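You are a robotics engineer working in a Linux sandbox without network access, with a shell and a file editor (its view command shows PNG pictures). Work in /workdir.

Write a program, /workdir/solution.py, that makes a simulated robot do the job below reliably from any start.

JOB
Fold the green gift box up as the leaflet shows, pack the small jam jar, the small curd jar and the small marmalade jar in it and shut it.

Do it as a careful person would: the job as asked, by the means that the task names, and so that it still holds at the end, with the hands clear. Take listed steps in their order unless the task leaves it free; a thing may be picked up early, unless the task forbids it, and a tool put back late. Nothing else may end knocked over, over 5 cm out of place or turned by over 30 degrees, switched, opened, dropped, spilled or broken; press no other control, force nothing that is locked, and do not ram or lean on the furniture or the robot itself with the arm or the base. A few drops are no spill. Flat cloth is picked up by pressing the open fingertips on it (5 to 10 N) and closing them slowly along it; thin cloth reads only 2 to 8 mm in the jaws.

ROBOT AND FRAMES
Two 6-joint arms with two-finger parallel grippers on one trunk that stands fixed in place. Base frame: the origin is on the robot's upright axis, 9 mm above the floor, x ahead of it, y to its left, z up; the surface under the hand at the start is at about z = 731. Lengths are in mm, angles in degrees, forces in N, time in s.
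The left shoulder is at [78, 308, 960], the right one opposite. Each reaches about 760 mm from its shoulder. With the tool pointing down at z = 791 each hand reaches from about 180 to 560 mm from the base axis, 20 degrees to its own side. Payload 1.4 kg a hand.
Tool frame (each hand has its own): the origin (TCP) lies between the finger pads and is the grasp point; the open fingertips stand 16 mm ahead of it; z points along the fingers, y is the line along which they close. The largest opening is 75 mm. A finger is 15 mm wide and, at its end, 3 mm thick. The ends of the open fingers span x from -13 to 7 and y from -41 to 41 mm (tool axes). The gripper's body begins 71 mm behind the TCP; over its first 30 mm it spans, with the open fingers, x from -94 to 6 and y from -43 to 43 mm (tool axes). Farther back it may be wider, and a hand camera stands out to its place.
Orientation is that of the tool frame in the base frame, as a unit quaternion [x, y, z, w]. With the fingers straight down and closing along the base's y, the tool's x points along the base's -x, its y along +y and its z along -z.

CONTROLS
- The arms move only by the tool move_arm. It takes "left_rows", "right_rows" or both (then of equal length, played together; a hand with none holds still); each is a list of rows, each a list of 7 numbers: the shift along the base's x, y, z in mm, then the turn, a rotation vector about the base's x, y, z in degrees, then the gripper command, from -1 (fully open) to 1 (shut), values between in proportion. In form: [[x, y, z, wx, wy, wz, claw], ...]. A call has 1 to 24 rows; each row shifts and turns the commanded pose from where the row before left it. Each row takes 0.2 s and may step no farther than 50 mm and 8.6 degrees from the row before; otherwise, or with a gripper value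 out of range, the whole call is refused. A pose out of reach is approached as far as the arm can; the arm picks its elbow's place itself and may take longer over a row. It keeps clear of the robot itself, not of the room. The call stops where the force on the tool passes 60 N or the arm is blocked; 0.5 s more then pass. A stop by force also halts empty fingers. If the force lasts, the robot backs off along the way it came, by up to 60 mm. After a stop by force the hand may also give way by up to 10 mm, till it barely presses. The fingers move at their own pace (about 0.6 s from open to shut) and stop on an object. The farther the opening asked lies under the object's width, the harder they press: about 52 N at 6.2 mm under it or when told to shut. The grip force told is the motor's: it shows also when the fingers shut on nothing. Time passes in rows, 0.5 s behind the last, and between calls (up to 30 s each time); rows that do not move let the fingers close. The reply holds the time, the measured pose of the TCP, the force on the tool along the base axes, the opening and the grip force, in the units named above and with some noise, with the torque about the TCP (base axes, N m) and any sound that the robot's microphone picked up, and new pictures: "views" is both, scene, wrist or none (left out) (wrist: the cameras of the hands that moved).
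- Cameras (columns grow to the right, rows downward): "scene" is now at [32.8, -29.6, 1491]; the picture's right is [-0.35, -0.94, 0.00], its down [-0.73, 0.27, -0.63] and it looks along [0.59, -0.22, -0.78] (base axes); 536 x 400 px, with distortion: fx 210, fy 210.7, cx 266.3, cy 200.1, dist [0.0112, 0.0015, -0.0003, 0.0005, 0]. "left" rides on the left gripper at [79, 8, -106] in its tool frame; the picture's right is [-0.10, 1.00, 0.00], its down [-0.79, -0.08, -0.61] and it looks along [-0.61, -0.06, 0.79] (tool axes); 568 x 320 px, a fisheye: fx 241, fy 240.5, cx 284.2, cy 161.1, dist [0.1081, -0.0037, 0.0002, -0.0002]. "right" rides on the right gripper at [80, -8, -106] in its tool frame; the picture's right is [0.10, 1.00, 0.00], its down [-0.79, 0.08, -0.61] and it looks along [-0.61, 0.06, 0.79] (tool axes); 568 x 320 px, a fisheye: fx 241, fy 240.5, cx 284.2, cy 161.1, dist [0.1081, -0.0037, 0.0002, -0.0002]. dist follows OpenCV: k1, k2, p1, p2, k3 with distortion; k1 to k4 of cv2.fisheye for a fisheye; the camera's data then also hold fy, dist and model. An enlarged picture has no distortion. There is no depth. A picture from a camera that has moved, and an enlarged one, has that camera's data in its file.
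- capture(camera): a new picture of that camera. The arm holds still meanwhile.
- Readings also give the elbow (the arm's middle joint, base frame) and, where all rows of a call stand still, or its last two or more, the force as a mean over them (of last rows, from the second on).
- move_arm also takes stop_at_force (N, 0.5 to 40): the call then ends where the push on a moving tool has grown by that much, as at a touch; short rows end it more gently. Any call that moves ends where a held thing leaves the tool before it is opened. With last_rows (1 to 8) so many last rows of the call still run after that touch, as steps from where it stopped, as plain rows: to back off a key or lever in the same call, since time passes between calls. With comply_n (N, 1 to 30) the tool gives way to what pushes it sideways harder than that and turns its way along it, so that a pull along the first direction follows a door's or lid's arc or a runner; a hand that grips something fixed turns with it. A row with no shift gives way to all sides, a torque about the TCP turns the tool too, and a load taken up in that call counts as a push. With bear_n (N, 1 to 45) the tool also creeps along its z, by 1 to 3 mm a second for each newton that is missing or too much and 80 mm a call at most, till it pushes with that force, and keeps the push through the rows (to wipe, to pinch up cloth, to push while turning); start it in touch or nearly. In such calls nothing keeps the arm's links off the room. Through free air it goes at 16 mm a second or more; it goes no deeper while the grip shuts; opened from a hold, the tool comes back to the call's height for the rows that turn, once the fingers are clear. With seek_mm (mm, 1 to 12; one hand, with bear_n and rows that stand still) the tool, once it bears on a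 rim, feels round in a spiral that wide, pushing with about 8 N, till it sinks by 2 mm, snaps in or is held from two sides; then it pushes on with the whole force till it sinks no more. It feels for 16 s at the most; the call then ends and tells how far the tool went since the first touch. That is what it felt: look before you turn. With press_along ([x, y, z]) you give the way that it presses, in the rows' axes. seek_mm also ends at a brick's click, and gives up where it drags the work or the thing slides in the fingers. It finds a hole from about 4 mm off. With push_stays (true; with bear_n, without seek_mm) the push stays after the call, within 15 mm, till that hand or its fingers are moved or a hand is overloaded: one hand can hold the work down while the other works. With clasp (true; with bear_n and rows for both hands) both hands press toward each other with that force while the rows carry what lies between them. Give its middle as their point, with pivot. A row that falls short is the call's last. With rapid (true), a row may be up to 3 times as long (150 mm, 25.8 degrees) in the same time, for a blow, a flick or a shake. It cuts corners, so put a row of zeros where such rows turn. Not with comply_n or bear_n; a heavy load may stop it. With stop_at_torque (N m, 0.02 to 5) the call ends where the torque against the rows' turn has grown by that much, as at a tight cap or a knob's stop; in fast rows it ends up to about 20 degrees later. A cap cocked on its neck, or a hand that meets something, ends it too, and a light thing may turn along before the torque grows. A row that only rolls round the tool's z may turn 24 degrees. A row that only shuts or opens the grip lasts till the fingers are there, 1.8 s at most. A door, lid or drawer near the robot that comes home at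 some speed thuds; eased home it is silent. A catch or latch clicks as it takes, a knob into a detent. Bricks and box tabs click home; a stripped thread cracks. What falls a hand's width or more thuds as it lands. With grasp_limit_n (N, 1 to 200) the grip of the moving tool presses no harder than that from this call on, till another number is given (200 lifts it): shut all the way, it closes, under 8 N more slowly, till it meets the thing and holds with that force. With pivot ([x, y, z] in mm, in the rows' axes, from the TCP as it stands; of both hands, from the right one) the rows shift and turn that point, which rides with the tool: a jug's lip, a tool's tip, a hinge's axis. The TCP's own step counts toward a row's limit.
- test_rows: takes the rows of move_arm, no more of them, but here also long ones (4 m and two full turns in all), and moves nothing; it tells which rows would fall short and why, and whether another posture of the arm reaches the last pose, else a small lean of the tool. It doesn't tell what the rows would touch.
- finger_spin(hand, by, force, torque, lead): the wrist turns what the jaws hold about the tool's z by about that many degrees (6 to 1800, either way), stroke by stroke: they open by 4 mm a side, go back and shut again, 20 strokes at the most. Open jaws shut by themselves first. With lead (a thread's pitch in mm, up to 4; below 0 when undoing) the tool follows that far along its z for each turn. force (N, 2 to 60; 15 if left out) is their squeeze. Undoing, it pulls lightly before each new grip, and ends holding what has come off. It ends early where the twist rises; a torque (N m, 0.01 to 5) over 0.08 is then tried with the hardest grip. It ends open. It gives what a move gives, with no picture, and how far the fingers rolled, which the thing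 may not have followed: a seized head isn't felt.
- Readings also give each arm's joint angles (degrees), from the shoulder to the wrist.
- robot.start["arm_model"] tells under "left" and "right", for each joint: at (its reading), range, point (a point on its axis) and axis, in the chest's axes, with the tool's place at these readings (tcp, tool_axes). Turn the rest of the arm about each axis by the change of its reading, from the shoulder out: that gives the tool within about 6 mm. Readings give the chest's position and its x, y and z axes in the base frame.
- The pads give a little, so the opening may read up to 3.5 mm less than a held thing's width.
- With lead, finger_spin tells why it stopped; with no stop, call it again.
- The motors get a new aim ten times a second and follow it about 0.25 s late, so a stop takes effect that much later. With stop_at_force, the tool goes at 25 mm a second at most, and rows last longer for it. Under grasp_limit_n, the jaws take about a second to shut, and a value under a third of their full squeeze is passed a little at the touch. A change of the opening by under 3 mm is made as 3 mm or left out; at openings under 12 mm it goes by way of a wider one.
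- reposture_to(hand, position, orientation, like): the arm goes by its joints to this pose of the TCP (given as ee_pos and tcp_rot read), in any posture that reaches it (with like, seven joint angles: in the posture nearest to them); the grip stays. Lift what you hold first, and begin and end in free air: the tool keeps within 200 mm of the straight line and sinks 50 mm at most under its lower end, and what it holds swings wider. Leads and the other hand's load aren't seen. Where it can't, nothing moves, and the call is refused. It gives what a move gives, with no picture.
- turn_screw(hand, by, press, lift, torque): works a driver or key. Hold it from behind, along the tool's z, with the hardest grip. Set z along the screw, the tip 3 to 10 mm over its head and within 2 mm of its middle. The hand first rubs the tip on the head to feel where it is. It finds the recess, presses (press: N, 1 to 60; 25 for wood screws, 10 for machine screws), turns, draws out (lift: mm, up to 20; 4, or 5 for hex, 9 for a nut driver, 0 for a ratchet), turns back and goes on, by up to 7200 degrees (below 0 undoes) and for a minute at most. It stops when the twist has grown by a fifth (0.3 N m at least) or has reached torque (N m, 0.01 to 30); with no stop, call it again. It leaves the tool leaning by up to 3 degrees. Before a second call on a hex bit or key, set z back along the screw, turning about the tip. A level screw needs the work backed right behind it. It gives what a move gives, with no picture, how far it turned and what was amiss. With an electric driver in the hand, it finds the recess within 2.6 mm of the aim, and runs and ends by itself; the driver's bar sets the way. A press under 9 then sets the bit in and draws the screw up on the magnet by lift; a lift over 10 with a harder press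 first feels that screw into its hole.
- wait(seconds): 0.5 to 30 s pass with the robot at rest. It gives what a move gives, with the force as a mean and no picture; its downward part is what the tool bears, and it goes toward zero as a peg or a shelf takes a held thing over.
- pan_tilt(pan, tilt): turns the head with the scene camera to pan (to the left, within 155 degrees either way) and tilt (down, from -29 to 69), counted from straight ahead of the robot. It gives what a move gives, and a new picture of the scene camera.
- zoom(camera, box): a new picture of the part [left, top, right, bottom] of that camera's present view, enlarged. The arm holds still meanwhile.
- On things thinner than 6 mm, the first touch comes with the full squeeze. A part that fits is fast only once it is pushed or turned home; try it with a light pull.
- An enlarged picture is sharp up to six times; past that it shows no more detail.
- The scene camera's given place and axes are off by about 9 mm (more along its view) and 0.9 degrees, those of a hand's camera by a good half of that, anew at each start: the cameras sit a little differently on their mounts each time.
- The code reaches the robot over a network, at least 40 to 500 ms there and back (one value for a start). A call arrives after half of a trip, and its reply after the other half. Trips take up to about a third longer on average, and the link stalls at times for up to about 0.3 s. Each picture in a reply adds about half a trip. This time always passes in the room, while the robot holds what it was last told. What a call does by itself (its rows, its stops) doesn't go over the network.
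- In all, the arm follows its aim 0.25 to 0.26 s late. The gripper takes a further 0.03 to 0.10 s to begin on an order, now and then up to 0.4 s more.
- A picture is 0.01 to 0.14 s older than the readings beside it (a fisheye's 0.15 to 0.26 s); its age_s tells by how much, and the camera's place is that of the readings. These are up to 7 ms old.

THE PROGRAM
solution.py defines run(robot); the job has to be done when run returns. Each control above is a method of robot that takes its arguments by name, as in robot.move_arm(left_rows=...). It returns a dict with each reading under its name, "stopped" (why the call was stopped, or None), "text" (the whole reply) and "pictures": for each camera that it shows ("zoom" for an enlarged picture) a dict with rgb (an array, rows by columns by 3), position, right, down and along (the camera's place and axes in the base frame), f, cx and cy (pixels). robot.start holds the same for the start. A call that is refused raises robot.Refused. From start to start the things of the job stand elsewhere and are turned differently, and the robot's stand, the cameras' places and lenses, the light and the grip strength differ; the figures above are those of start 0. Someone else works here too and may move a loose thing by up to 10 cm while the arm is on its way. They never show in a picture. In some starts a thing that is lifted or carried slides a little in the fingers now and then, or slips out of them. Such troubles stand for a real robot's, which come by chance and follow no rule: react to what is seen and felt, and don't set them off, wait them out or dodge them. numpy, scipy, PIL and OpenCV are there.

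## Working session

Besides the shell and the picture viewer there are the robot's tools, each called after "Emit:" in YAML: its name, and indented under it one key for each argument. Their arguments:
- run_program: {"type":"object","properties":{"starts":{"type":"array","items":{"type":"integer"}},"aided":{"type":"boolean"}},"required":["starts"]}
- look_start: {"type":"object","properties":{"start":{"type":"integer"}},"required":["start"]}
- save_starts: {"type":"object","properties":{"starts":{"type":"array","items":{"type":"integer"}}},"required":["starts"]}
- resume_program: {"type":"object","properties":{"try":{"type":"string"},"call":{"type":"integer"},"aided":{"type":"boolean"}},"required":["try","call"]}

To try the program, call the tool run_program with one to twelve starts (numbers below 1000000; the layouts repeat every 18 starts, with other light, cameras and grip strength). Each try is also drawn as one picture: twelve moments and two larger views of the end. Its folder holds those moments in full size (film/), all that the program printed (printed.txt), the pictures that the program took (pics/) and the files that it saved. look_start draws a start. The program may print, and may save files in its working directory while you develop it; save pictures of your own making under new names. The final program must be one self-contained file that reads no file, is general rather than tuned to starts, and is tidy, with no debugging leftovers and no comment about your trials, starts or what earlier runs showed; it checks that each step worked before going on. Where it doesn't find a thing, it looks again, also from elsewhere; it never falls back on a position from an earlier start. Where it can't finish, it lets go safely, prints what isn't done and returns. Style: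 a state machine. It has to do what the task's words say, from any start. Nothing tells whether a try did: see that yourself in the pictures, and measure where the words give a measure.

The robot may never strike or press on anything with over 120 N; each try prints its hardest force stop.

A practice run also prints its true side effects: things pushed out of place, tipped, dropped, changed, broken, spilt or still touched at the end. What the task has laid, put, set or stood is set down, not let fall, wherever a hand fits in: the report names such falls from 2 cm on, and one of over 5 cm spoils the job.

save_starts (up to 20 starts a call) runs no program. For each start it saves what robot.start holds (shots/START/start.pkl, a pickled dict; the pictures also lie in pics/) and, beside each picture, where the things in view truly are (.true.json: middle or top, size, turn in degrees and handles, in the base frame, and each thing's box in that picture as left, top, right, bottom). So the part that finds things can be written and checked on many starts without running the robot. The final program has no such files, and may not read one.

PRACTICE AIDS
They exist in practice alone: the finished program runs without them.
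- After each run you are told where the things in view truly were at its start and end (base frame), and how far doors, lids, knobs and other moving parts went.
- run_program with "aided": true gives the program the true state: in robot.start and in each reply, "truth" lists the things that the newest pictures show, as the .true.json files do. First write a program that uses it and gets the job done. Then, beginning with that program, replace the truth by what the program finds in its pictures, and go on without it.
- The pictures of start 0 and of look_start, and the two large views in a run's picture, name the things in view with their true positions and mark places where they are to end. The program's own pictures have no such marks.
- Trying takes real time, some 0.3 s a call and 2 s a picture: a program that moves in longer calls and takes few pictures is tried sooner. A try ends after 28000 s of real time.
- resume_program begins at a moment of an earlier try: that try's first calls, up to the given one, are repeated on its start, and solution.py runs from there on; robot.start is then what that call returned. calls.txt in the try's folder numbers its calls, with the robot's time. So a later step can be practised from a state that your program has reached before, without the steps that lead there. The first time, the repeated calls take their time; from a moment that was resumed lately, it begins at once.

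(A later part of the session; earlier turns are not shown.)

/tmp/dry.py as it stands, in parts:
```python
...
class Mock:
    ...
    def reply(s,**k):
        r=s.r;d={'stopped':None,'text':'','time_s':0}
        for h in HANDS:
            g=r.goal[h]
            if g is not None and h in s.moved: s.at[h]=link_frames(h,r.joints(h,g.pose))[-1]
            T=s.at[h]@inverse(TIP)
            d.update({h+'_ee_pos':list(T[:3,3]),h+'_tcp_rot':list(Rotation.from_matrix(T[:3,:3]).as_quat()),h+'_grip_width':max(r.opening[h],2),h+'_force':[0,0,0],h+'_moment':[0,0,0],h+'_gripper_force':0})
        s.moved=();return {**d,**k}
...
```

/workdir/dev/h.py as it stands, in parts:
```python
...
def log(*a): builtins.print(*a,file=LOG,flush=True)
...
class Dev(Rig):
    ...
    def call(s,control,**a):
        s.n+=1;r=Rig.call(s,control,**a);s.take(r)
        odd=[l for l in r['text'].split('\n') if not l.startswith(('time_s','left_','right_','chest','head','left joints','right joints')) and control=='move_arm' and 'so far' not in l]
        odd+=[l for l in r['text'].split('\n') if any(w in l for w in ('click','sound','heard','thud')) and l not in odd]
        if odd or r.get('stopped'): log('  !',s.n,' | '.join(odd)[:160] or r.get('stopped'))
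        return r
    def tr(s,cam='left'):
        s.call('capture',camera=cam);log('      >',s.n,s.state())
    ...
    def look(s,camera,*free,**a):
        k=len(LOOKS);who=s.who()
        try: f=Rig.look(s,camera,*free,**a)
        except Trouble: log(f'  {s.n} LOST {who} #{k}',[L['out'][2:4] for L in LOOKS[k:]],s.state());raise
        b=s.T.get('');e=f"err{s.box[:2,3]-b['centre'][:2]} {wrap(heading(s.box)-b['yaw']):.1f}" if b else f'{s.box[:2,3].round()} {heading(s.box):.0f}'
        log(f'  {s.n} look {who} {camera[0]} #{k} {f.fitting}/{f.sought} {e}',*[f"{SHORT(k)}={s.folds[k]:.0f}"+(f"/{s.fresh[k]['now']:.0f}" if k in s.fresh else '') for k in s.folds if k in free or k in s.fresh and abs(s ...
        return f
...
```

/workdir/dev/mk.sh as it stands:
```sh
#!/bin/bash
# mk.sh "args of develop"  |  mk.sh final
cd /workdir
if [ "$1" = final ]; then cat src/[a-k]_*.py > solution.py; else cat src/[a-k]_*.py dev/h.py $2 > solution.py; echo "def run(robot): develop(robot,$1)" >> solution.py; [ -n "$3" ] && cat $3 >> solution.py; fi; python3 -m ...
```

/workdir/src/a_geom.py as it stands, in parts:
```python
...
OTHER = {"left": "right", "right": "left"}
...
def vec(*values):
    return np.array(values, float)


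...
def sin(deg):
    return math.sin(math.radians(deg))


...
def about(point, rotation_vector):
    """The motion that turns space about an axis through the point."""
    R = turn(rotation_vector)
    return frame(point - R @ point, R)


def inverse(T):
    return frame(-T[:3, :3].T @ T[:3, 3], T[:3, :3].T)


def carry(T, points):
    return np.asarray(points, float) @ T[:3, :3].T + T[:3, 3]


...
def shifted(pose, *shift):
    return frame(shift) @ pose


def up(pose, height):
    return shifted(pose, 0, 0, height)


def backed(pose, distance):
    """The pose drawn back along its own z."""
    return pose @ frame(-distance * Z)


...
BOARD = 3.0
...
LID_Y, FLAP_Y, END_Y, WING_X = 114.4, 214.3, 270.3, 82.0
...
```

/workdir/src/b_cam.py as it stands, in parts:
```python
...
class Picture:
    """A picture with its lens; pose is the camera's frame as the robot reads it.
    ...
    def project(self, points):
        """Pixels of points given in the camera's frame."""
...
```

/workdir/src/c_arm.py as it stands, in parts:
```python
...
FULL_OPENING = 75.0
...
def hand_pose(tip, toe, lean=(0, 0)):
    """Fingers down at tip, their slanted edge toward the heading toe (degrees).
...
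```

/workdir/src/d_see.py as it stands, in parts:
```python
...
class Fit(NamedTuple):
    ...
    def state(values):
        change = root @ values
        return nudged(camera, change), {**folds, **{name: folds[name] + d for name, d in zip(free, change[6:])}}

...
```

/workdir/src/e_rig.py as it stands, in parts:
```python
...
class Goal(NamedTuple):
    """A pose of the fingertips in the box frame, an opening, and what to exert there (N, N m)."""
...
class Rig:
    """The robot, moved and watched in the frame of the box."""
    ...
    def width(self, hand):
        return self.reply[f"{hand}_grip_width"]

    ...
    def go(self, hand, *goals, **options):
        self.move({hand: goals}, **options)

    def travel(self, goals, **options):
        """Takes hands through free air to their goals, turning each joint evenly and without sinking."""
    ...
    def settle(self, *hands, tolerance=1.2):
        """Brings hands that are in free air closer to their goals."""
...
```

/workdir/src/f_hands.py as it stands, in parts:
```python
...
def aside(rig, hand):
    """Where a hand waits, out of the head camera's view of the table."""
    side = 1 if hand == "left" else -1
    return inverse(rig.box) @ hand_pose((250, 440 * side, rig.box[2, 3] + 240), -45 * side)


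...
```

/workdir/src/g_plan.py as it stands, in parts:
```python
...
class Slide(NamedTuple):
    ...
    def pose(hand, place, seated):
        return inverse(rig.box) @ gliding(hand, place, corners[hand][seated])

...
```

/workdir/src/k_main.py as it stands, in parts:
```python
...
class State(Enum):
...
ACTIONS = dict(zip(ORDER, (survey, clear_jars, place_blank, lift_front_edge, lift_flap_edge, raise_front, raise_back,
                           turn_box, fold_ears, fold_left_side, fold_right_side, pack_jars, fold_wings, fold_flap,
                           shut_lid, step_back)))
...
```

```bash
cd /workdir && cat src/j_lid.py src/b_cam.py src/d_see.py
```

```text
# ---------------------------------------------------------------- leaflet step 6: wings and flap

def lid_frames(lid, **folds):
    return panel_frames({"back": 89, "lid": lid, **{name.replace("_", " "): angle for name, angle in folds.items()}})


def fold_wings(job):
    """Both wings are pinched; each is folded in turn while the other steadies the lid."""
    rig = job.rig

    def grip(hand, angle, skew=0, back=0):
        T = lid_frames(rig.folds["lid"], right_wing=angle)["right wing"] @ about(vec(WING_X + 38, 0, 1.5), -skew * Y)
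        return sided(hand, backed(T @ pointing((WING_X + 24, LID_Y + 58, 1.5), vec(cos(25), sin(25), 0), X), back))

    def reach(hand, back=0):
        angle = rig.folds[f"{hand} wing"]
        return grip(hand, angle, max(0, 35 - angle), back)

    rig.travel({hand: beside(hand) for hand in HANDS})
    rig.move({hand: [Goal(reach(hand, 65), 56)] for hand in HANDS})
    for hand in HANDS:
        rig.look(hand, "lid", doubt=4)
    rig.move({hand: [reach(hand), Goal(grip(hand, 35), 0)] for hand in HANDS}, speed=100, rest=3)
    turns = {"left": (60, 85, 112, 112, 85, 58, 55, 55, 58), "right": (35, 35, 35, 35, 60, 85, 112, 112, 85)}
    for hand in HANDS:
        require_card(rig, hand)
    rig.move({hand: [Goal(grip(hand, angle), push=-2 * Z) for angle in turns[hand]] for hand in HANDS}, speed=100)
    rig.move({hand: [grip(hand, 57), Goal(grip(hand, 55), 36), None, grip(hand, 55, back=75)] for hand in HANDS},
             speed=100)
    rig.folds.update({f"{hand} wing": 55 for hand in HANDS})
    rig.expect_box(6, 2)
    for hand in HANDS:
        rig.look(hand, "lid", f"{hand} wing")
        require_fold(rig, f"{hand} wing", 35, 95)


def fold_flap(job):
    """The flap is folded far over, and the lid pulled upright by it."""
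    rig, hand, other = job.rig, "right", "left"

    def grip(lid, angle, skew=0, back=0):
        T = lid_frames(lid, flap=angle)["flap"] @ about(vec(0, END_Y - 12, 1.5), skew * X)
        return backed(T @ pointing((40, END_Y - 24, 1.5), vec(sin(42), cos(42), 0), X), back)

    rig.travel({side: beside(side) for side in HANDS})
    press(rig, other, sided(other, hand_pose((87, -14, 66), 25, (18, -12))), 18)
    lid, flap = rig.folds["lid"], rig.folds["flap"]
    skew = 30 - lid - flap
    rig.go(hand, Goal(grip(lid, flap, skew + 25, 110), 50), grip(lid, flap, skew, 60))
    rig.look(hand, "lid", "flap", doubt=4)
    lid, flap = rig.folds["lid"], rig.folds["flap"]
    rig.go(hand, grip(lid, flap, skew), Goal(grip(lid - 10, flap + skew + 10), 0), speed=100, rest=3)
    require_card(rig, hand)
    rig.go(hand, grip(-52, 100), grip(-60, 128), speed=100, rest=1)
    rig.go(hand, *[grip(*step) for step in ((-52, 100), (-35, 68), (-10, 64), (16, 58), (2, 62))],
           Goal(grip(2, 62), 36), None, grip(2, 62, 0, 40), up(grip(2, 62, -15, 40), 35), speed=100)
    rig.folds.update(lid=-8, flap=65)
    lift_off(rig, other, 60)
    rig.move({side: [beside(side)] for side in HANDS})
    rig.look(hand, "lid", "flap", doubt=6)
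    require_fold(rig, "flap", 45, 100)


# ---------------------------------------------------------------- leaflet step 7: the lid

def lid_corner(hand, lid, lean, x, gap, span, closing=0.0, inward=0.0, rise=33):
    """One finger behind the lid, the other on the outside of its wing."""
    T, tip = lid_frames(lid)["lid"], vec(x, LID_Y + 66, -3 - gap)
    pose = T @ about(tip, lean * Y) @ pointing(tip + span / 2 * Z, vec(cos(rise), sin(rise), 0), Y)
    return sided(hand, Goal(pose, span, closing * (T[:3, 2] - Z) - inward * X))


def astride_flap(lid, flap, reach, closing=0.0, folding=0.0, span=None):
    """One finger on the lid, the other on the flap or, with a span, level in front of it."""
    frames = lid_frames(lid, flap=flap)
    rear = carry(frames["lid"], (40, LID_Y + 60, -2))
    fore = rear - span * vec(0, cos(6), sin(6)) if span else carry(frames["flap"], (40, FLAP_Y + reach, -1))
    across = unit(fore - rear)
    wrist = vec(0.45, 0, 1) - across * across[2]
    return Goal(pointing((rear + fore) / 2, wrist, X), float(np.linalg.norm(fore - rear)),
                closing * frames["lid"][:3, 2] + folding * frames["flap"][:3, 2])


def enter_wings(rig):
    """Both hands fold the wings in and lower the lid till they are inside the box."""
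    rig.travel({hand: beside(hand) for hand in HANDS})
    rig.move({hand: [Goal(up(lid_corner(hand, rig.folds["lid"], -2, 165, 8, 48).pose, 15), 46)] for hand in HANDS})
    for hand in HANDS:
        rig.look(hand, "lid", f"{hand} wing", doubt=4)
    lid = rig.folds["lid"]
    steps = ((lid, 0, 125, 12, 46), (lid, 5, 68, 7, 46, 0, 2), (max(lid, 20), 10, 66, 0, 42, 1.2, 2),
             (42, 18, 62, 0, 40, 1.7, 1.5), (55, 35, 60, 0, 50, 1.7, 0, 32), (70, 50, 58, 0, 62, 1.2, 0, 25))
    rig.move({hand: [lid_corner(hand, *step) for step in steps] for hand in HANDS}, speed=80, rest=1)
    rig.folds.update({f"{hand} wing": 88 for hand in HANDS}, lid=60)
    rig.expect_box(8, 2, rig.box @ frame(-8 * Y))
    for hand in HANDS:
        rig.look(hand, "lid", doubt=6)
    require_fold(rig, "lid", 42, 80)


def leave_lid(rig, hand):
    pose = rig.pose(hand)
    rig.go(hand, up(pose, 10), shifted(pose, 80 if hand == "right" else -80, 15, 45), beside(hand))
    rig.expect_box(4, 2)
    rig.look(hand, "lid", "flap")


def shut_lid(job):
    """The lid would spring open again, so the hands take turns at holding it till the flap is tucked in."""
    rig, hand, other = job.rig, "right", "left"
    enter_wings(rig)
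    leave_lid(rig, hand)
    above = astride_flap(rig.folds["lid"], rig.folds["flap"], 30)
    rig.go(hand, above._replace(pose=backed(above.pose, 45)))
    rig.look(hand, "lid", "flap", doubt=3)
    rig.go(hand, astride_flap(rig.folds["lid"], rig.folds["flap"], 30), astride_flap(54, 78, 32, 2, 1), speed=80)
    rig.folds.update(lid=52, flap=76)
    leave_lid(rig, other)
    press(rig, other, sided(other, hand_pose((90, -10, 66), 70, (20, -8))), 16)
    for step in ((50, 100, 36, 2, 3), (50, 124, 38, 3, 5), (64, 118, 38, 4, 5), (76, 100, 0, 4, 0, 55),
                 (90, 90, 0, 4, 0, 55), (91, 90, 0, 14, 0, 55)):
        rig.go(hand, astride_flap(*step), speed=60, rest=2)
    rig.go(hand, Goal(rig.pose(hand), 65))
    for side in (hand, other):
        lift_off(rig, side, 80)
    rig.move({side: [beside(side)] for side in HANDS})
    rig.folds.update(lid=90, flap=90)
    for side in HANDS:
        rig.look(side, "lid", otherwise=[{"lid": lid, "flap": 70} for lid in (30, 55)])
    require_fold(rig, "lid", 82, 100)


# ---------------------------------------------------------------- pictures

class Picture:
    """A picture with its lens; pose is the camera's frame as the robot reads it.

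    gains take out the camera's colour cast, card is the greenness of the box.
    """

    def __init__(self, data, gains=1.0, card=0.12):
        self.card = card
        self.rgb = (np.asarray(data["rgb"]) * gains).astype(np.float32)
        self.height, self.width = self.rgb.shape[:2]
        axes = np.column_stack([data["right"], data["down"], data["along"]])
        self.pose = frame(data["position"], Rotation.from_matrix(axes).as_matrix())
        self.focal = vec(data["f"], data.get("fy", data["f"]))
        self.centre = vec(data["cx"], data["cy"])
        self.model = data.get("model")
        self.dist = np.asarray(data.get("dist", np.zeros(5)), float)

    def project(self, points):
        """Pixels of points given in the camera's frame."""
        x, y, z = np.asarray(points, float).T
        k = self.dist
        if self.model == "fisheye":
            radius = np.hypot(x, y) + 1e-9
            angle = np.minimum(np.arctan2(radius, z), 1.75)
            a2 = angle * angle
            scale = angle * (1 + a2 * (k[0] + a2 * (k[1] + a2 * (k[2] + a2 * k[3])))) / radius
            x, y = x * scale, y * scale
        else:
            z = np.maximum(z, 1.0)
            x, y = np.clip(x / z, -4, 4), np.clip(y / z, -4, 4)
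            r2 = x * x + y * y
            scale = 1 + r2 * (k[0] + r2 * (k[1] + r2 * k[4]))
            x, y = (x * scale + 2 * k[2] * x * y + k[3] * (r2 + 2 * x * x),
                    y * scale + 2 * k[3] * x * y + k[2] * (r2 + 2 * y * y))
        return np.stack([x, y], -1) * self.focal + self.centre

    def rays(self, pixels):
        """Unit directions, in the camera's frame, of the pixels."""
        pixels = np.asarray(pixels, float).reshape(-1, 1, 2)
        K = np.array([[self.focal[0], 0, self.centre[0]], [0, self.focal[1], self.centre[1]], [0, 0, 1]])
        undo = cv2.fisheye.undistortPoints if self.model == "fisheye" else cv2.undistortPoints
        rays = at_height(undo(pixels, K, self.dist)[:, 0], 1.0)
        return rays / np.linalg.norm(rays, axis=1, keepdims=True)

    def holds(self, pixels, margin):
        inside = np.all((pixels > margin) & (pixels < vec(self.width, self.height) - 1 - margin), -1)
        if self.model == "fisheye":
            inside &= np.linalg.norm((pixels - self.centre) / self.focal, axis=-1) < 1.2
        return inside

    def colours(self, pixels):
        return sample(self.rgb, pixels)

    def is_card(self, rgb):
        return greenness(rgb) > 0.6 * self.card


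def sample(image, pixels):
    """Values of the image at an array of pixels whose last axis is (column, row)."""
    pixels = np.asarray(pixels, np.float32)
    if pixels.ndim == 2:
        return sample(image, pixels[:, None])[:, 0]
    return cv2.remap(image, pixels[..., 0], pixels[..., 1], cv2.INTER_LINEAR, borderMode=cv2.BORDER_REPLICATE)


def greenness(rgb):
    """Well above 0 on the card, about 0 on anything grey."""
    r, g, b = np.moveaxis(rgb, -1, 0)
    return (g - 0.75 * r - 0.25 * b) / (g + r + 20.0)


def steepest_rise(profiles, offsets, allowed=True):
    """Where each row of profiles rises most, to a fraction of a step, and by how much."""
    rise = np.zeros_like(profiles)
    rise[:, 2:-2] = profiles[:, 4:] + profiles[:, 3:-1] - profiles[:, 1:-3] - profiles[:, :-4]
    best = np.clip(np.argmax(rise * allowed, 1), 1, len(offsets) - 2)
    rows = np.arange(len(profiles))
    before, peak, after = rise[rows, best - 1], rise[rows, best], rise[rows, best + 1]
    shift = np.clip(0.5 * (after - before) / np.maximum(2 * peak - before - after, 1e-6), -1, 1)
    strength = (rise * allowed)[rows, best]
    return offsets[best] + shift * (offsets[1] - offsets[0]), strength


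def solve(residuals, values, spread, tolerance, rounds=3):
    """Robust least squares; spread is how far each value is expected to lie from zero."""
    values = np.array(values, float)
    for _ in range(rounds):
        error = residuals(values)
        jacobian = np.column_stack([(residuals(values + 1e-2 * step) - error) / 1e-2
                                    for step in np.eye(len(values))])
        change = np.zeros(len(values))
        for _ in range(4):
            weight = 1 / (1 + ((error + jacobian @ change) / tolerance) ** 2) / tolerance ** 2
            information = jacobian.T @ (jacobian * weight[:, None]) + np.diag(1 / spread ** 2)
            change = -np.linalg.solve(information, jacobian.T @ (weight * error) + values / spread ** 2)
        values += change
    return values, np.linalg.inv(information)


# ---------------------------------------------------------------- the box in pictures

def draw_panel_map():
    """The number of the panel at each half millimetre of the flat blank; -1 beside it."""
    drawn = np.full((1201, 1201), -1, np.int8)
    for number, (*_, outline) in enumerate(PANELS.values()):
        cv2.fillPoly(drawn, [np.round((np.array(outline) + 300) * 2).astype(np.int32)], number)
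    return drawn


PANEL_MAP = draw_panel_map()
NARROW, WIDE = (14, 8, 4, 2.5), (30, 20, 12, 6, 2.5)  # pixels within which an edge is sought, round by round
RIMS = {name: along_outline(panel[3], 4.0) for name, panel in PANELS.items()}


def panel_at(points):
    cells = np.clip(np.round((points[..., :2] + 300) * 2), 0, 1200).astype(int)
    return PANEL_MAP[cells[..., 1], cells[..., 0]]


def panels_met(frames, eye, rays):
    """The panel that each ray meets first (-1: none), and whether it is green there or a cut edge."""
    nearest, met, green = np.full(len(rays), np.inf), np.full(len(rays), -1), np.zeros(len(rays), bool)
    for number, (name, T) in enumerate(frames.items()):
        outline = np.array(PANELS[name][3])
        start, way = carry(inverse(T), eye), rays @ T[:3, :3] + 1e-9
        low, high = (np.r_[outline.min(0), 0] - start) / way, (np.r_[outline.max(0), BOARD] - start) / way
        enter, leave = np.minimum(low, high), np.maximum(low, high).min(1)
        which = np.flatnonzero((enter.max(1) < leave) & (leave > 0))
        steps = np.linspace(enter.max(1)[which], leave[which], 7, axis=1)
        points = start + steps[..., None] * way[which, None]
        inside = panel_at(points) == number
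        rows, first = np.arange(len(which)), inside.argmax(1)
        across = way[which] / np.linalg.norm(way[which, :2], axis=1, keepdims=True)
        on_face = (first == 0) & (enter[which].argmax(1) == 2)
        on_crease = panel_at(points[rows, first] - 1.5 * across) >= 0
        nearer = inside.any(1) & (steps[rows, first] < nearest[which])
        nearest[which[nearer]] = steps[rows, first][nearer]
        met[which[nearer]], green[which[nearer]] = number, (on_face | on_crease)[nearer]
    return met, green


def green_outline(picture, camera, folds):
    """Where green should end in the picture of a camera whose pose in the box frame is given.

    Rows of: panel number, point on the flat blank, its pixel, outward normal in the picture.
    """
    frames, view, eye = panel_frames(folds), inverse(camera), camera[:3, 3]
    rows = []
    for number, (name, T) in enumerate(frames.items()):
        points, directions = RIMS[name]
        for z in (0, BOARD):
            flat = at_height(points, z)
            rows.append(np.column_stack([np.full(len(flat), number), flat, carry(T, flat),
                                         at_height(directions, 0) @ T[:3, :3].T]))
    rows = np.concatenate(rows)
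    rows = rows[picture.holds(picture.project(carry(view, rows[:, 4:7])), 4)]
    rays = rows[:, 4:7] - eye
    rays /= np.linalg.norm(rays, axis=1, keepdims=True)
    aside = np.cross(rays, rows[:, 7:])
    slant = np.linalg.norm(aside, axis=1, keepdims=True)
    aside /= (slant + 1e-9) * picture.focal[0]
    met, green = map(np.array, zip(*[panels_met(frames, eye, rays + step * aside) for step in (-2.5, -0.7, 0.7, 2.5)]))
    ends = (green[0] == green[1]) & (green[1] != green[2]) & (green[2] == green[3])
    ends &= (met[1:3] == rows[:, 0]).any(0) & (slant[:, 0] > 0.2)
    pixels = picture.project(rays @ view[:3, :3].T * 100)
    along = picture.project((rays + 1e-3 * rows[:, 7:]) @ view[:3, :3].T * 100) - pixels
    normals = along[:, ::-1] * (-1, 1) / (np.linalg.norm(along, axis=1, keepdims=True) + 1e-12)
    outward = picture.project((rays + aside) @ view[:3, :3].T * 100) - pixels
    normals *= np.sign((normals * outward).sum(1) * (green[1] - 0.5))[:, None]
    return np.column_stack([rows[:, :4], pixels, normals])[ends]


def unmistakable(pixels, normals, reach):
    """Which outline points have no like edge beside them."""
    apart = pixels[None] - pixels[:, None]
    across = abs((apart * normals[:, None]).sum(-1))
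    along = abs((apart * normals[:, None, ::-1] * (1, -1)).sum(-1))
    return ~((across > 2) & (across < reach) & (along < 4) & (normals @ normals.T > 0.8)).any(1)


def find_card_edges(picture, pixels, normals, reach):
    """Along each normal, the place where green ends, whether it does, and whether a hand hides it."""
    offsets = np.arange(-reach - 2, reach + 3.1, 0.5)
    rgb = picture.colours(pixels[:, None] + offsets[:, None] * normals[:, None])
    green, dark = picture.is_card(rgb), rgb.max(-1) < 70
    allowed = np.roll(green, 4, 1) & ~np.roll(green, -4, 1) & ~np.roll(dark, -5, 1) & (abs(offsets) <= reach)
    found, strength = steepest_rise(rgb @ vec(0.75, -1, 0.25).astype(np.float32), offsets, allowed)
    hidden = ((rgb.max(-1) < 110) & ~green)[:, abs(offsets) < 3].mean(1) > 0.3
    return pixels + found[:, None] * normals, strength > 70 * picture.card, hidden


class Fit(NamedTuple):
    change: np.ndarray
    covariance: np.ndarray
    fitting: int
    sought: int

    @property
    def share(self):
        return self.fitting / (self.sought + 10)


def fit_box(picture, camera, folds, free, prior):
    """Fits the camera's pose in the box frame, and the free folds, to the outline of the green.

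    prior is the covariance of these unknowns.
    """
    root = np.linalg.cholesky(prior)

    def state(values):
        change = root @ values
        return nudged(camera, change), {**folds, **{name: folds[name] + d for name, d in zip(free, change[6:])}}

    def fit_from(values, reaches):
        for reach in reaches:
            rows = green_outline(picture, *state(values))
            rows = rows[unmistakable(rows[:, 4:6], rows[:, 6:8], 1.5 * reach)]
            if not len(rows):
                return Fit(np.zeros(len(prior)), prior, 0, 0)
            seen, found, hidden = find_card_edges(picture, rows[:, 4:6], rows[:, 6:8], reach)
            rows, seen = rows[found], seen[found]

            def residuals(v):
                pose, angles = state(v)
                T = np.array(list(panel_frames(angles).values()))[rows[:, 0].astype(int)]
                points = np.einsum("nij,nj->ni", T[:, :3, :3], rows[:, 1:4]) + T[:, :3, 3]
                return ((picture.project(carry(inverse(pose), points)) - seen) * rows[:, 6:8]).sum(1)

            values, covariance = solve(residuals, values, np.full(len(values), 0.4), max(0.6, reach / 5), 2)
        return Fit(root @ values, root @ covariance @ root.T / 0.4 ** 2,
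                   int(np.sum(abs(residuals(values)) < 1.2)), int(np.sum(found | ~hidden)))

    best = max((fit_from(np.zeros(len(prior)), reaches) for reaches in (NARROW, WIDE)), key=lambda fit: fit.share)
    for step in np.eye(len(prior))[6:][np.diag(root)[6:] > 3]:
        for size in (1, -1, 2.5, -2.5):
            if best.share < 0.88:
                start = np.linalg.solve(root, best.change * (1 - step)) + size * step
                best = max(best, fit_from(start, NARROW), key=lambda fit: fit.share)
    for step in np.eye(len(prior))[:2]:
        for size in (2, -2):
            if best.share < 0.8:
                best = max(best, fit_from(np.linalg.solve(root, best.change) + size * step, WIDE), key=lambda fit: fit.share)
    return best
```

```bash
cd /workdir && cat src/d_table.py; ls runs | tail -30; cat dev/lg.sh; dev/lg.sh 091 FRONT_EDGE 80
```

```text
# ---------------------------------------------------------------- the table and what is on it

TABLE_GUESS = 735.0  # height of the table top until it has been measured
CELL = 5.0
GRID = np.stack(np.meshgrid(np.arange(50, 1000, CELL), np.arange(-800, 800, CELL), indexing="ij"), -1)
IN_FRONT = (abs(GRID - (500, 0)) < (200, 450)).all(-1)
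JAR_RADIUS, JAR_HEIGHT, LABEL_RADIUS = 21.5, 40.0, 15.0


def top_view(picture, camera, height):
    """The colours of GRID at a height, and which of its cells the picture holds."""
    points = carry(inverse(camera), at_height(GRID.reshape(-1, 2), height))
    pixels = picture.project(points).reshape(GRID.shape)
    return picture.colours(pixels), picture.holds(pixels, 1)


def seen_at(picture, camera, pixels, height):
    """The points at a height that the pixels show."""
    rays = picture.rays(pixels) @ camera[:3, :3].T
    return camera[:3, 3] + rays * (height - camera[2, 3]) / np.minimum(rays[:, 2:], -0.2)


def colours_in_front(picture):
    rgb, held = top_view(picture, picture.pose, TABLE_GUESS)
    return rgb[held & IN_FRONT]


def white_balance(picture):
    """The gains that make the table top a light grey."""
    rgb = colours_in_front(picture)
    level = np.percentile(rgb.mean(1), 85)
    rgb = rgb[rgb.max(1) < 250]
    white = np.median(rgb[rgb.min(1) >= np.percentile(rgb.min(1), 90)], 0)
    return 205 / level * white.mean() / white


def card_greenness(pictures):
    rgb = np.concatenate([colours_in_front(picture) for picture in pictures])
    values = greenness(rgb[rgb[:, 1] > 60])
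    require(np.any(values > 0.06), "nothing green is in view")
    return float(np.median(values[values > 0.06]))


def grown(mask, cells):
    return cv2.dilate(mask.astype(np.uint8), cv2.getStructuringElement(cv2.MORPH_ELLIPSE, (2 * cells + 1,) * 2))


def draw_box(place, folds, eye, size, corner):
    """What the box hides of the table from an eye, on a map whose first cell lies at corner."""
    drawn = np.zeros(size, np.uint8)
    for outline in box_outlines(folds):
        rays = carry(place, outline) - eye
        cells = (eye[:2] + rays[:, :2] * (place[2, 3] - eye[2]) / rays[:, 2:] - corner) / CELL
        cv2.fillPoly(drawn, [np.round(cells[:, ::-1] * 8).astype(np.int32)], 1, shift=3)
    return drawn


def find_box(picture, camera, folds, near, reach, swing):
    """The box's place within reach (mm) and swing (degrees) of near, or None."""
    rgb, held = top_view(picture, camera, near[2, 3])
    votes = np.where(picture.is_card(rgb), 1, -1 * (rgb.max(-1) > 90)) * held
    votes, best, place = np.pad(votes.astype(np.float32), 66), 0.4, None
    within = (np.linalg.norm(GRID - near[:2, 3], axis=-1) < reach).astype(np.uint8)
    for angle in range(-swing, swing + 1, 3):
        turned = near @ frame(axes=turn(angle * Z))
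        shape = draw_box(turned, folds, camera[:3, 3], (133, 133), near[:2, 3] - 66 * CELL)
        scores = cv2.matchTemplate(votes, (2.0 * shape - grown(shape, 4)).astype(np.float32), cv2.TM_CCORR)
        _, score, _, (column, row) = cv2.minMaxLoc(scores / shape.sum(), within)
        if score > best:
            best, place = score, frame((*GRID[row, column], near[2, 3]), turned[:3, :3])
    return place


class Table:
    """The table's near edge, its ends and the leaflet that stands on it.

    Its frame has x pointing across the table from the near edge, and y along that edge.
    """

    def __init__(self, picture, camera, blank):
        rgb, held = top_view(picture, camera, blank[2, 3])
        shown = held & (grown(draw_box(blank, {}, camera[:3, 3], held.shape, GRID[0, 0]), 3) == 0)
        rgb, cells = cv2.blur(rgb, (3, 3))[shown], at_height(GRID[shown], 0)
        grey = np.ptp(rgb, axis=1) < 0.08 * rgb.max(1) + 8
        votes = np.where(grey | (rgb.min(1) > 175), rgb.min(1) > 115, -1)
        marks = np.arange(-1000, 1000, CELL)

        def near_edge(angle):
            counts = np.histogram(cells @ vec(cos(angle), sin(angle), 0), marks, weights=votes)[0]
            rise = np.convolve(counts, [1] * 5 + [-1] * 5, "same")
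            return rise.max(), marks[rise.argmax()] + 5, angle

        _, distance, angle = max(map(near_edge, range(-50, 51)))
        self.frame = frame(axes=turn(angle * Z)) @ frame(distance * X)
        depth, along, _ = carry(inverse(self.frame), cells).T
        band = (depth > 15) & (depth < 400)
        total = np.cumsum(np.histogram(along[band], marks, weights=np.minimum(votes, 0.3)[band])[0] - 0.1)
        last = np.argmax(total - np.minimum.accumulate(total))
        self.ends = marks[np.argmin(total[:last + 1]) + 1], marks[last]
        drawn = picture.is_card(rgb) & (depth > 250) & (along > self.ends[0] + 150) & (along < self.ends[1] - 150)
        self.leaflet = None
        if drawn.sum() > 50:
            foot = np.percentile(depth[drawn], 2)
            right, left = np.percentile(along[drawn & (depth < foot + 110)], (1, 99))
            self.leaflet = foot - 40, right - 35, left + 55

    def margin(self, points):
        """How far points of the base frame lie inside the table's edges."""
        depth, along, _ = carry(inverse(self.frame), points).T
        return np.minimum(depth, np.minimum(along - self.ends[0], self.ends[1] - along))

    def leaflet_gap(self, points):
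        depth, along, _ = carry(inverse(self.frame), points).T
        foot, right, left = self.leaflet or (np.inf, 0, 0)
        return np.maximum(foot - depth, np.maximum(right - along, along - left))


class Jar(NamedTuple):
    middle: np.ndarray
    hue: float
    upright: bool  # the round label on its lid is seen lying level
    fit: float


def jar_outline(picture, camera, middle):
    ring = [(JAR_RADIUS * cos(angle), JAR_RADIUS * sin(angle)) for angle in range(0, 360, 15)]
    rims = np.concatenate([at_height(ring, z) for z in (-JAR_HEIGHT / 2, JAR_HEIGHT / 2)])
    return cv2.convexHull(picture.project(carry(inverse(camera), middle + rims)).astype(np.float32))


def jar_of_patch(picture, camera, height, patch, holes, hue):
    """The jar that a coloured patch with holes would be."""
    def middle_of(outline):
        moments = cv2.moments(outline)
        pixel = vec(moments["m10"], moments["m01"]) / (moments["m00"] + 1e-9)
        return seen_at(picture, camera, pixel, height + JAR_HEIGHT / 2)[0]

    seen = cv2.convexHull(patch.astype(np.float32))
    middle, upright = middle_of(seen), False
    middle += middle - middle_of(jar_outline(picture, camera, middle))
    for hole in holes:
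        rim = seen_at(picture, camera, hole, height + JAR_HEIGHT)[:, :2]
        centre = np.linalg.lstsq(at_height(2 * rim, 1.0), (rim ** 2).sum(1), rcond=None)[0][:2]
        radii = np.linalg.norm(rim - centre, axis=1)
        if abs(radii.mean() - LABEL_RADIUS) < 3 and radii.std() < 1.2:
            middle, upright = vec(*centre, height + JAR_HEIGHT / 2), True
    expected = jar_outline(picture, camera, middle)
    common, _ = cv2.intersectConvexConvex(seen, expected)
    return Jar(middle, hue, upright, common / (cv2.contourArea(seen) + cv2.contourArea(expected) - common))


def find_jars(picture, camera, height):
    """The red, orange and yellow jars that stand at a height."""
    hue, saturation, value = cv2.split(cv2.cvtColor(cv2.GaussianBlur(picture.rgb, (3, 3), 0), cv2.COLOR_RGB2HSV))
    jars = []
    for tint, least in itertools.product(range(-12, 61, 8), (0.2, 0.33, 0.46)):
        mask = (abs(wrap(hue - tint)) < 13) & (saturation > least) & (saturation * value > 16)
        contours, tree = cv2.findContours(mask.astype(np.uint8), cv2.RETR_CCOMP, cv2.CHAIN_APPROX_NONE)
        large = [(index, contour) for index, contour in enumerate(contours) if cv2.contourArea(contour) > 60]
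        for index, patch in large:
            if tree[0, index, 3] < 0:
                holes = [hole for number, hole in large if tree[0, number, 3] == index]
                tone = float(np.median(wrap(hue[patch[:, 0, 1], patch[:, 0, 0]])))
                jars.append(jar_of_patch(picture, camera, height, patch, holes, tone))
    return distinct([jar for jar in jars if jar.fit > (0.25 if jar.upright else 0.55)])


def distinct(jars):
    """The best sighting of each jar, best first."""
    kept = []
    for jar in sorted(jars, key=lambda jar: -jar.fit - jar.upright):
        if all(np.linalg.norm(jar.middle - other.middle) > 35 for other in kept):
            kept.append(jar)
    return kept
066_start10
067_start10
068_start10
069_start10
070_start10
071_start10
072_start10
073_start10
074_start10
075_start10
076_start10
077_start10
078_start10
079_start10
080_start10
081_start10
082_start28
082_start4
082_start8
083_start10
084_start10
085_start10
086_start10
088_start4
089_start4
090_start4
091_start11
091_start4
092_start4
093_start4
#!/bin/bash
# lg.sh RUN FROMSTATE [n]
d=$(ls -d /workdir/runs/$1* | head -1); sed -n "/STATE.* $2 /,\$p" $d/log.txt | grep -v ' m release' | sed -E 's/\[ +/[/g; s/ +/ /g' | cut -c1-170 | head -${3:-60}
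```

```bash
cd /workdir && dev/lg.sh 091_start4 FRONT_EDGE 40; cat dev/pv.py; grep -n "def crack" -A45 old/ops.py | head -80
```

```text
STATE 64 FRONT_EDGE box 386 -8 -174 
 65 m lift_edge R[1 -83 56] lag[0 0 3] F[0 0 1] w74.0 L[91 -460 239] lag[0 2 1] F[0 0 1] w0.0
 66 m lift_edge R[-27 -79 15] lag[2 -1 1] F[0 0 0] w74.0
 67 look lift_edge r #11 222/223 err[-4.4 -1.1] -0.9
 68 m lift_edge R[-25 -82 14] lag[0 1 2] F[0 0 0] w74.0
 69 m lift_edge R[-23 -81 13] lag[-2 0 3] F[0 0 0] w74.0
 70 m lift_edge R[-26 -81 15] lag[1 0 1] F[0 0 1] w74.0
 71 m lift_edge R[-25 -80 15] lag[0 -1 1] F[0 0 1] w74.0
 72 m lift_edge R[-22 -79 7] lag[-3 -2 -3] F[-2 -1 -5] w74.0
 73 m lift_edge R[-11 -75 -11] lag[-14 -5 15] F[0 -1 -34] w73.6
 74 m lift_edge R[-11 -75 -11] lag[-14 -4 15] F[0 2 -34] w60.8
 75 m lift_edge R[-11 -62 -7] lag[-14 -16 17] F[2 0 -27] w31.6
 76 m lift_edge R[-19 -86 10] lag[-6 8 0] F[0 0 -9] w74.8
 77 m lift_edge R[10 -84 76] lag[-1 0 0] F[0 1 1] w75.2
 78 look lift_edge r #12 230/231 err[-8.7 2.3] -0.9 front=1/0
!! Trying to lift the front wall's edge: the front panel stands at 1 degrees.
STATE 84 FRONT_EDGE box 386 -8 -174 
 85 m find_box_again L[88 -456 239] lag[-2 1 1] F[0 0 2] w14.0 R[167 422 241] lag[-1 -1 -1] F[0 0 0] w75.2
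 87 look find_box_again s #14 546/608 err[-6.3 -1.2] -0.1
 88 m lift_edge R[-1 -82 58] lag[1 -1 0] F[0 0 0] w75.2 L[84 -461 240] lag[-1 1 0] F[0 0 1] w14.0
 89 m lift_edge R[-26 -78 16] lag[1 -3 0] F[0 0 -1] w75.2
 90 look lift_edge r #15 213/222 err[-4.6 -1.6] -0.3
 91 m lift_edge R[-27 -81 12] lag[2 0 4] F[0 0 0] w75.2
 92 m lift_edge R[-26 -81 14] lag[1 0 3] F[0 0 1] w75.2
 93 m lift_edge R[-24 -79 13] lag[-1 -1 3] F[0 0 2] w75.2
 94 m lift_edge R[-24 -82 18] lag[-1 2 -2] F[0 0 1] w75.2
 95 m lift_edge R[-22 -79 7] lag[-3 -1 -3] F[-1 -1 -5] w74.8
 96 m lift_edge R[-9 -77 -11] lag[-16 -3 15] F[1 -1 -34] w74.8
 97 m lift_edge R[-10 -76 -11] lag[-15 -3 15] F[0 2 -34] w55.2
 98 m lift_edge R[-10 -63 -7] lag[-15 -15 17] F[1 0 -27] w28.4
 99 m lift_edge R[-19 -89 10] lag[-6 11 0] F[0 1 -9] w74.4
 100 m lift_edge R[8 -83 80] lag[1 0 -4] F[0 0 0] w75.2
 101 look lift_edge r #16 225/233 err[-8.2 1. ] -1.0 front=1/0
!! Trying to lift the front wall's edge: the front panel stands at 1 degrees.
END 107 State.FRONT_EDGE box 386 -8 -174 cpu 11
# usage: pv.py RUN cols scale name... (substring of pics or film/ files)
import sys,glob,cv2,numpy as np
run=glob.glob(f'/workdir/runs/{sys.argv[1]}*')[0];cols=int(sys.argv[2]);S=float(sys.argv[3]);ims=[]
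for a in sys.argv[4:]:
    a,*crop=a.split(':')
    for f in sorted(glob.glob(f'{run}/{a}*.png' if '/' in a else f'{run}/pics/*{a}*.png')):
        im=cv2.imread(f)
        if crop: l,t,r,b=map(int,crop[0].split(','));im=im[t:b,l:r]
        im=cv2.resize(im,None,fx=S,fy=S,interpolation=cv2.INTER_CUBIC if S>1 else cv2.INTER_AREA);cv2.putText(im,f.split('/')[-1][:-4],(3,14),0,.5,(0,255,255),1);ims.append(im)
h=max(i.shape[0] for i in ims);w=max(i.shape[1] for i in ims);out=np.zeros((h*-(-len(ims)//cols),w*cols,3),np.uint8)
for k,i in enumerate(ims): out[k//cols*h:k//cols*h+i.shape[0],k%cols*w:k%cols*w+i.shape[1]]=i
cv2.imwrite('/workdir/view/m.png',out)
34:def crack(r,h,name,edge,out,toe,top,side=0*Z,w=74):
35-    """edge: a point on the free edge of the flat blank"""
36-    axis=np.cross(out,Z);edge=vec(*edge,0);P=about(edge+3*out,-2.4*axis)@up(about(edge,side)@hand_pose(edge+(3-w/2)*out,toe),6*sin(np.linalg.norm(side)))
37-    r.move(**{h:[Goal(back_off(P,60),w),up(P,12)]});look(r,h);r.settle(h)
38-    def G(P,inner,outer,op):
39-        a=P[:3,1]*np.sign(P[:3,1]@out)*w/2000
40-        return Goal(P,op,inner+outer,np.cross(a,outer-inner))
41-    def tips():
42-        P=r.pose(h);a=P[:3,1]*np.sign(P[:3,1]@out)*r.width(h)/2;return f"in {P[:3,3]-a} out {P[:3,3]+a} grip {r.reply[h+'_gripper_force']} w {r.width(h)} F {r.force(h)}"
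43-    r.move(**{h:G(P,-Z,-Z,w)},speed=30);r.move(**{h:G(P,-32*Z-2*out,-4*Z,w)},speed=100);print(tips(),r.reply[h+'_force'])
44-    P=nudged(P,np.r_[-1.5*out,0,0,0])
45-    r.move(**{h:G(P,-32*Z-5*out,-4*Z,0)},grasp_limit_n=20,rest=2);print(tips())
46-    pivot=edge-(w-3)*out+3*Z
47-    for a in (10,25,40,top):
48-        r.move(**{h:[G(about(pivot,b*axis)@P,-35*Z-5*out,4*Z,0) for b in (a-7,a)]},speed=100);print(tips())
49-    r.rep('cracked',h,cam=h)
50-    Q=about(pivot,top*axis)@P
51-    r.move(**{h:G(Q,-10*Z,0*Z,75)},rest=1)
52-    r.move(**{h:[Q,nudged(Q,np.r_[-25*Q[:3,2],0,0,0]),back_off(P,80)]},grasp_limit_n=200)
53-def back_off(P,d): return P@frame((0,0,-d))
54-F=vec(0,-HALF_Y,BOARD/2)
55-def pointing(tip,axis,camera):
56-    z=-unit(axis);x=unit(camera-z*(camera@z));return frame(tip,np.column_stack([x,np.cross(z,x),z]))
57-def grip_pose(h,a,u,tilt,toe): return about(F,-(a-90)*X)@M(h,hand_pose([u,-HALF_Y,39.5],toe,(tilt,0)))
58-def holding(P,down=0,torque=0,push=0*Z):
59-    H=vec(P[0,3],*F[1:]);f=push-down*Z
60-    return Goal(P,None,f,np.cross((H-P[:3,3])/1000,f)-torque*X)
61-def pinch(r,h,grip):
62-    def at():
63-        P=grip_pose(h,92,*grip);a=r.folds['front'];return frame((0,-55*cos(a)-1.5,63*sin(a)-63))@P
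64-    r.move(**{h:[Goal(up(at(),95),36),up(at(),45)]});look(r,h,free=['front'],doubt=5)
65-    r.move(**{h:[up(at(),35),at()]},speed=100)
66-    r.move(**{h:Goal(at(),0)},grasp_limit_n=200,rest=2);r.rep('pinched',h,cam=h)
67-def let_go(r,h):
68-    P=r.pose(h);r.move(**{h:[P,Goal(P,30)]},rest=1);r.move(**{h:[back_off(P,45),up(back_off(P,45),50)]})
69-def slide(r,h,goal,B1):
70-    B0=r.box;n=math.ceil(max(abs(wrap(heading(B1)-heading(B0)))/20,np.linalg.norm(B1[:3,3]-B0[:3,3])/100))
71-    r.move(**{h:[goal._replace(pose=inverse(B0)@between(B0,B1,(i+1)/n)@goal.pose) for i in range(n)]},speed=120)
72-    r.expect_box(B1,5,2);r.goal[h]=goal
73-def fold_front(r,h,top=145):
74-    g=(30,20,180);pinch(r,h,g)
75-    r.move(**{h:[holding(grip_pose(h,b,*g),6,.002*b) for b in np.linspace(50,top,8)]},speed=100);r.rep('over',h,cam=h)
76-    a=.6*(top-16)
77-    r.move(**{h:[holding(grip_pose(h,b,*g),4,.004*(b-a)) for b in np.linspace(top-10,a,5)]},speed=100);r.folds['front']=a
78-    let_go(r,h);r.estimate.box_may_have_moved(6,2);look(r,h,free=['front'],doubt=5)
79-
```

```bash
cd /workdir && cat > dev/x2.py <<'EOF'
SNAPS=[]
def snap(rig,hand,out,name,tag,zoom=True):
    keep=copy.deepcopy((rig.estimate,rig.trim,rig.folds))
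    try: Rig.look(rig,hand,name,doubt=8)
    except Trouble: tag+='?'
    P=rig.pose(hand);w=rig.width(hand);s=np.sign(P[:3,1]@out);f=rig.folds[name]
    def low(k): c=carry(P,[(x,k*(w/2+.5),0) for x in(-6.3,6.3)]);return c[c[:,2].argmin()]
    rig.estimate,rig.trim,rig.folds=keep
    log(f'      {tag} in{low(-s)} out{low(s)} w{w} g{rig.reply[hand+"_gripper_force"]} f{f:.0f}',rig.state())
    if zoom:
        pic=Picture(rig.call('capture',camera=hand)['pictures'][hand])
        u,v=pic.project(carry(inverse(rig.mount[hand]),(0,s*w/2,0)))
        z=rig.call('zoom',camera=hand,box=[int(u-47),int(v-30),int(u+47),int(v+23)])['pictures']['zoom']['rgb']
        z=cv2.resize(np.ascontiguousarray(z[:,:,::-1]),(400,225));cv2.putText(z,tag,(3,14),0,.5,(0,0,255),1);SNAPS.append(z)
        n=-(-len(SNAPS)//4)*4;cv2.imwrite('snaps.png',np.vstack([np.hstack((SNAPS+[0*z]*4)[i:i+4]) for i in range(0,n,4)]))
def lift_edge(rig, hand, name, edge, lean,gap=6,inner=25,outer=10,squeeze=16):
    span, out, edge = 74, np.sign(edge[1]) * Y, vec(*edge, 0)
    axis = np.cross(out, Z)
    level = up(about(edge, lean * Y) @ hand_pose(edge + (gap - span / 2) * out, 180), 6 * sin(lean))
    landed = about(edge + gap * out, -2.4 * axis) @ level
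    def goal(pose, inner, outer, opening):
        arm = pose[:3, 1] * np.sign(pose[:3, 1] @ out) * span / 2000
        return Goal(pose, opening, inner + outer, np.cross(arm, outer - inner))
    def tipped(angle):
        return about(edge - (span - gap) * out + BOARD * Z, angle * axis) @ shifted(landed, *(-gap/2 * out))
    S=lambda t:snap(rig,hand,out,name,t)
    rig.travel({hand: Goal(backed(landed, 60), span), OTHER[hand]: aside(rig, OTHER[hand])})
    rig.go(hand, up(landed, 12))
    rig.look(hand)
    rig.settle(hand);S('hover')
    rig.go(hand, goal(landed, -Z, -Z, span), speed=30);S('land')
    rig.go(hand, goal(landed, -inner * Z, -outer * Z, span), speed=100);S('load')
    rig.go(hand, goal(tipped(0), -32 * Z - 5 * out, -6 * Z, 0), grasp_limit_n=squeeze, rest=2);S('squeeze')
    for angle in (5,10, 25, 40):
        rig.go(hand, goal(tipped(angle), -35 * Z - 5 * out, 4 * Z*min(1,angle/10), 0), speed=100);S(f't{angle}')
    rig.go(hand, goal(tipped(angle), -10 * Z, 0 * Z, FULL_OPENING), rest=1)
    rig.go(hand, tipped(angle), backed(tipped(angle), 25), backed(landed, 80), grasp_limit_n=200)
    rig.tr(hand)
def lift_front_edge(job):
    lift_edge(job.rig, "right", "front", (-25, -LID_Y), 25)
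def lift_flap_edge(job):
    lift_edge(job.rig, "right", "flap", (0, END_Y), 0)
ACTIONS[State.FRONT_EDGE]=lift_front_edge;ACTIONS[State.FLAP_EDGE]=lift_flap_edge
EOF
dev/mk.sh "resume=('091_start4',64),most=1,until='FRONT'" dev/x2.py
```

```text
(no output)
```

Emit:
resume_program:
  try: "091_start4"
  call: 64
  aided: true

```text
start 4: the program ran to its end; ended at 123 s after 41 calls; force stops 0; side effects: none; picture: runs/094_start4/film.png
truly, at the start (base frame, mm): green gift box middle [460.0, -85.0, 741.0], turned -88.0 degrees; small jam jar middle [441.0, 240.0, 760.0], turned -112.0 degrees; green gift box inside top [464.0, -85.0, 743.0], turned -88.0 degrees; small curd jar middle [686.0, 21.0, 760.0], turned 138.0 degrees; small marmalade jar middle [667.0, -355.0, 760.0], turned 85.0 degrees; green gift box left front ear middle [376.0, 25.0, 741.0], turned to -0.0 degrees (shut 90.0, open 0.0); green gift box left inner wall middle [455.0, 109.0, 741.0], turned to -0.0 degrees (shut 90.0, open 0.0); green gift box left wall top middle [456.0, 75.0, 741.0], turned to -0.0 degrees (shut 90.0, open 0.0); green gift box left outer wall middle [457.0, 40.0, 741.0], turned to 0.0 degrees (shut 90.0, open 0.0); green gift box right front ear middle [382.0, -200.0, 741.0], turned to -0.0 degrees (shut 90.0, open 0.0); green gift box front wall middle [378.0, -87.0, 741.0], turned to 0.0 degrees (shut 90.0, open 0.0); green gift box right outer wall middle [464.0, -210.0, 741.0], turned to 0.0 degrees (shut 90.0, open 0.0); green gift box right wall top middle [465.0, -245.0, 741.0], turned to -0.0 degrees (shut 90.0, open 0.0); green gift box left back ear middle [539.0, 30.0, 741.0], turned to 0.0 degrees (shut 90.0, open 0.0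); green gift box right inner wall middle [466.0, -279.0, 741.0], turned to -0.0 degrees (shut 90.0, open 0.0); green gift box right back ear middle [545.0, -195.0, 741.0], turned to 0.0 degrees (shut 90.0, open 0.0)
truly, at the end (base frame, mm): green gift box middle [385.0, -10.0, 741.0], turned -174.0 degrees; small jam jar middle [444.0, 399.0, 760.0], turned -88.0 degrees; green gift box inside top [385.0, -14.0, 743.0], turned -174.0 degrees; small curd jar middle [628.0, 285.0, 760.0], turned 161.0 degrees; small marmalade jar middle [667.0, -355.0, 760.0], turned 85.0 degrees; green gift box front wall middle [376.0, 72.0, 747.0], turned to 10.9 degrees (shut 90.0, open 0.0); green gift box right front ear middle [264.0, 58.0, 747.0], turned to 0.0 degrees (shut 90.0, open 0.0); green gift box right outer wall middle [261.0, -24.0, 742.0], turned to 0.2 degrees (shut 90.0, open 0.0); green gift box back wall middle [394.0, -92.0, 741.0], turned to -0.4 degrees (shut 90.0, open 0.0); green gift box left front ear middle [488.0, 84.0, 747.0], turned to 0.4 degrees (shut 90.0, open 0.0); green gift box right wall top middle [226.0, -28.0, 742.0], turned to -0.1 degrees (shut 90.0, open 0.0); green gift box right back ear middle [282.0, -103.0, 741.0], turned to 0.0 degrees (shut 90.0, open 0.0); green gift box left outer wall middle [509.0, 4.0, 742.0], turned to 0.7 degrees (shut 90.0, open 0.0); green gift box left back ear middle [506.0, -78.0, 742.0], turned to 0.2 degrees (shut 90.0, open 0.0); green gift box right inner wall middle [192.0, -31.0, 742.0], turned to -0.0 degrees (shut 90.0, open 0.0); green gift box left wall top middle [544.0, 8.0, 742.0], turned to 0.2 degrees (shut 90.0, open 0.0)
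truly, parts that move: green gift box left front ear turns from 90 (shut) to 0 (open) degrees: -0 at the start, -0 to 0.4 on the way, 0.4 at the end; green gift box left inner wall turns from 90 (shut) to 0 (open) degrees: -0 at the start, -0 to -0 on the way, 0 at the end; green gift box left wall top turns from 90 (shut) to 0 (open) degrees: -0 at the start, -0 to 0.2 on the way, 0.2 at the end; green gift box left outer wall turns from 90 (shut) to 0 (open) degrees: 0 at the start, 0 to 0.9 on the way, 0.7 at the end; green gift box right front ear turns from 90 (shut) to 0 (open) degrees: -0 at the start, -0 to -0 on the way, 0 at the end; green gift box front wall turns from 90 (shut) to 0 (open) degrees: 0 at the start, 0 to 27.8 on the way, 10.9 at the end; green gift box right outer wall turns from 90 (shut) to 0 (open) degrees: 0 at the start, 0 to 0.3 on the way, 0.2 at the end; green gift box right wall top turns from 90 (shut) to 0 (open) degrees: -0 at the start, -0.1 to -0 on the way, -0.1 at the end
Trying to lift the front wall's edge: a move was stopped: stopped in row 2 (right hand): the arm was blocked (hand on something outside); the commanded pose is now the measured one.
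```

```bash
cd /workdir && dev/lg.sh 094 FRONT_EDGE 70
```

```text
STATE 64 FRONT_EDGE box 386 -8 -174 
 65 m lift_edge R[2 -86 55] lag[-2 0 3] F[0 0 1] w74.0 L[91 -460 239] lag[0 2 1] F[0 0 1] w0.0
 66 m lift_edge R[-26 -83 16] lag[1 -1 0] F[0 0 -1] w74.0
 67 look lift_edge r #0 217/220 err[-4.1 -1.1] -0.9
 68 m lift_edge R[-24 -85 12] lag[-1 1 4] F[0 0 -1] w74.0
 69 m lift_edge R[-25 -84 13] lag[0 1 3] F[0 0 0] w74.0
 70 m lift_edge R[-25 -83 13] lag[0 -1 3] F[0 0 1] w74.0
 71 m lift_edge R[-26 -83 16] lag[1 -1 0] F[0 0 1] w74.0
 hover in[-19.4 -42.7 11.8] out[-19.5 -117.6 8.7] w74.0 g0.1 f2 box 386 -8 -174 
 75 m lift_edge R[-22 -82 6] lag[-3 -1 -2] F[-1 -1 -4] w74.0
 land in[-18. -42. 3.9] out[-17.9 -116.9 0.1] w74.0 g0.0 f0 box 386 -8 -174 
 79 m lift_edge R[-11 -80 -10] lag[-14 -4 14] F[0 -1 -33] w73.6
 load? in[-4.8 -42.4 -10.9] out[-5. -117. -14.4] w73.6 g0.0 f0 box 386 -8 -174 
 83 m lift_edge R[-12 -76 -12] lag[-13 -4 16] F[1 2 -35] w71.2
 squeeze? in[-5.6 -40.3 -12.2] out[-6. -112.4 -15.6] w71.2 g13.3 f0 box 386 -8 -174 
 87 m lift_edge R[-13 -75 -8] lag[-12 -5 15] F[2 0 -29] w71.2
 t5? in[-6.8 -39.3 -10.8] out[-7.5 -111.5 -9. ] w71.2 g15.6 f0 box 386 -8 -174 front=5
 91 m lift_edge R[-13 -74 -4] lag[-12 -6 14] F[1 0 -27] w70.8
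 t10? in[-6.7 -38.8 -10.3] out[-7.7 -110.1 -2.1] w70.8 g13.3 f0 box 386 -8 -174 front=11
 95 m lift_edge R[-12 -71 3] lag[-13 -6 15] F[2 3 -25] w67.2
 t25? in[-5.8 -40.1 -11.3] out[-7.5 -103.6 13.5] w67.2 g10.9 f0 box 386 -8 -174 front=28
 ! 99 stopped in row 2 (right hand): the arm was blocked (hand on something outside); the commanded pose is now the measured one
 99 m lift_edge R[-26 -83 28] lag[1 11 -3] F[0 0 0] w55.2
!! Trying to lift the front wall's edge: a move was stopped: stopped in row 2 (right hand): the arm was blocked (hand on something outside); the commanded pose is now the
END 105 State.FRONT_EDGE box 385 -10 -174 front=11 cpu 14
```

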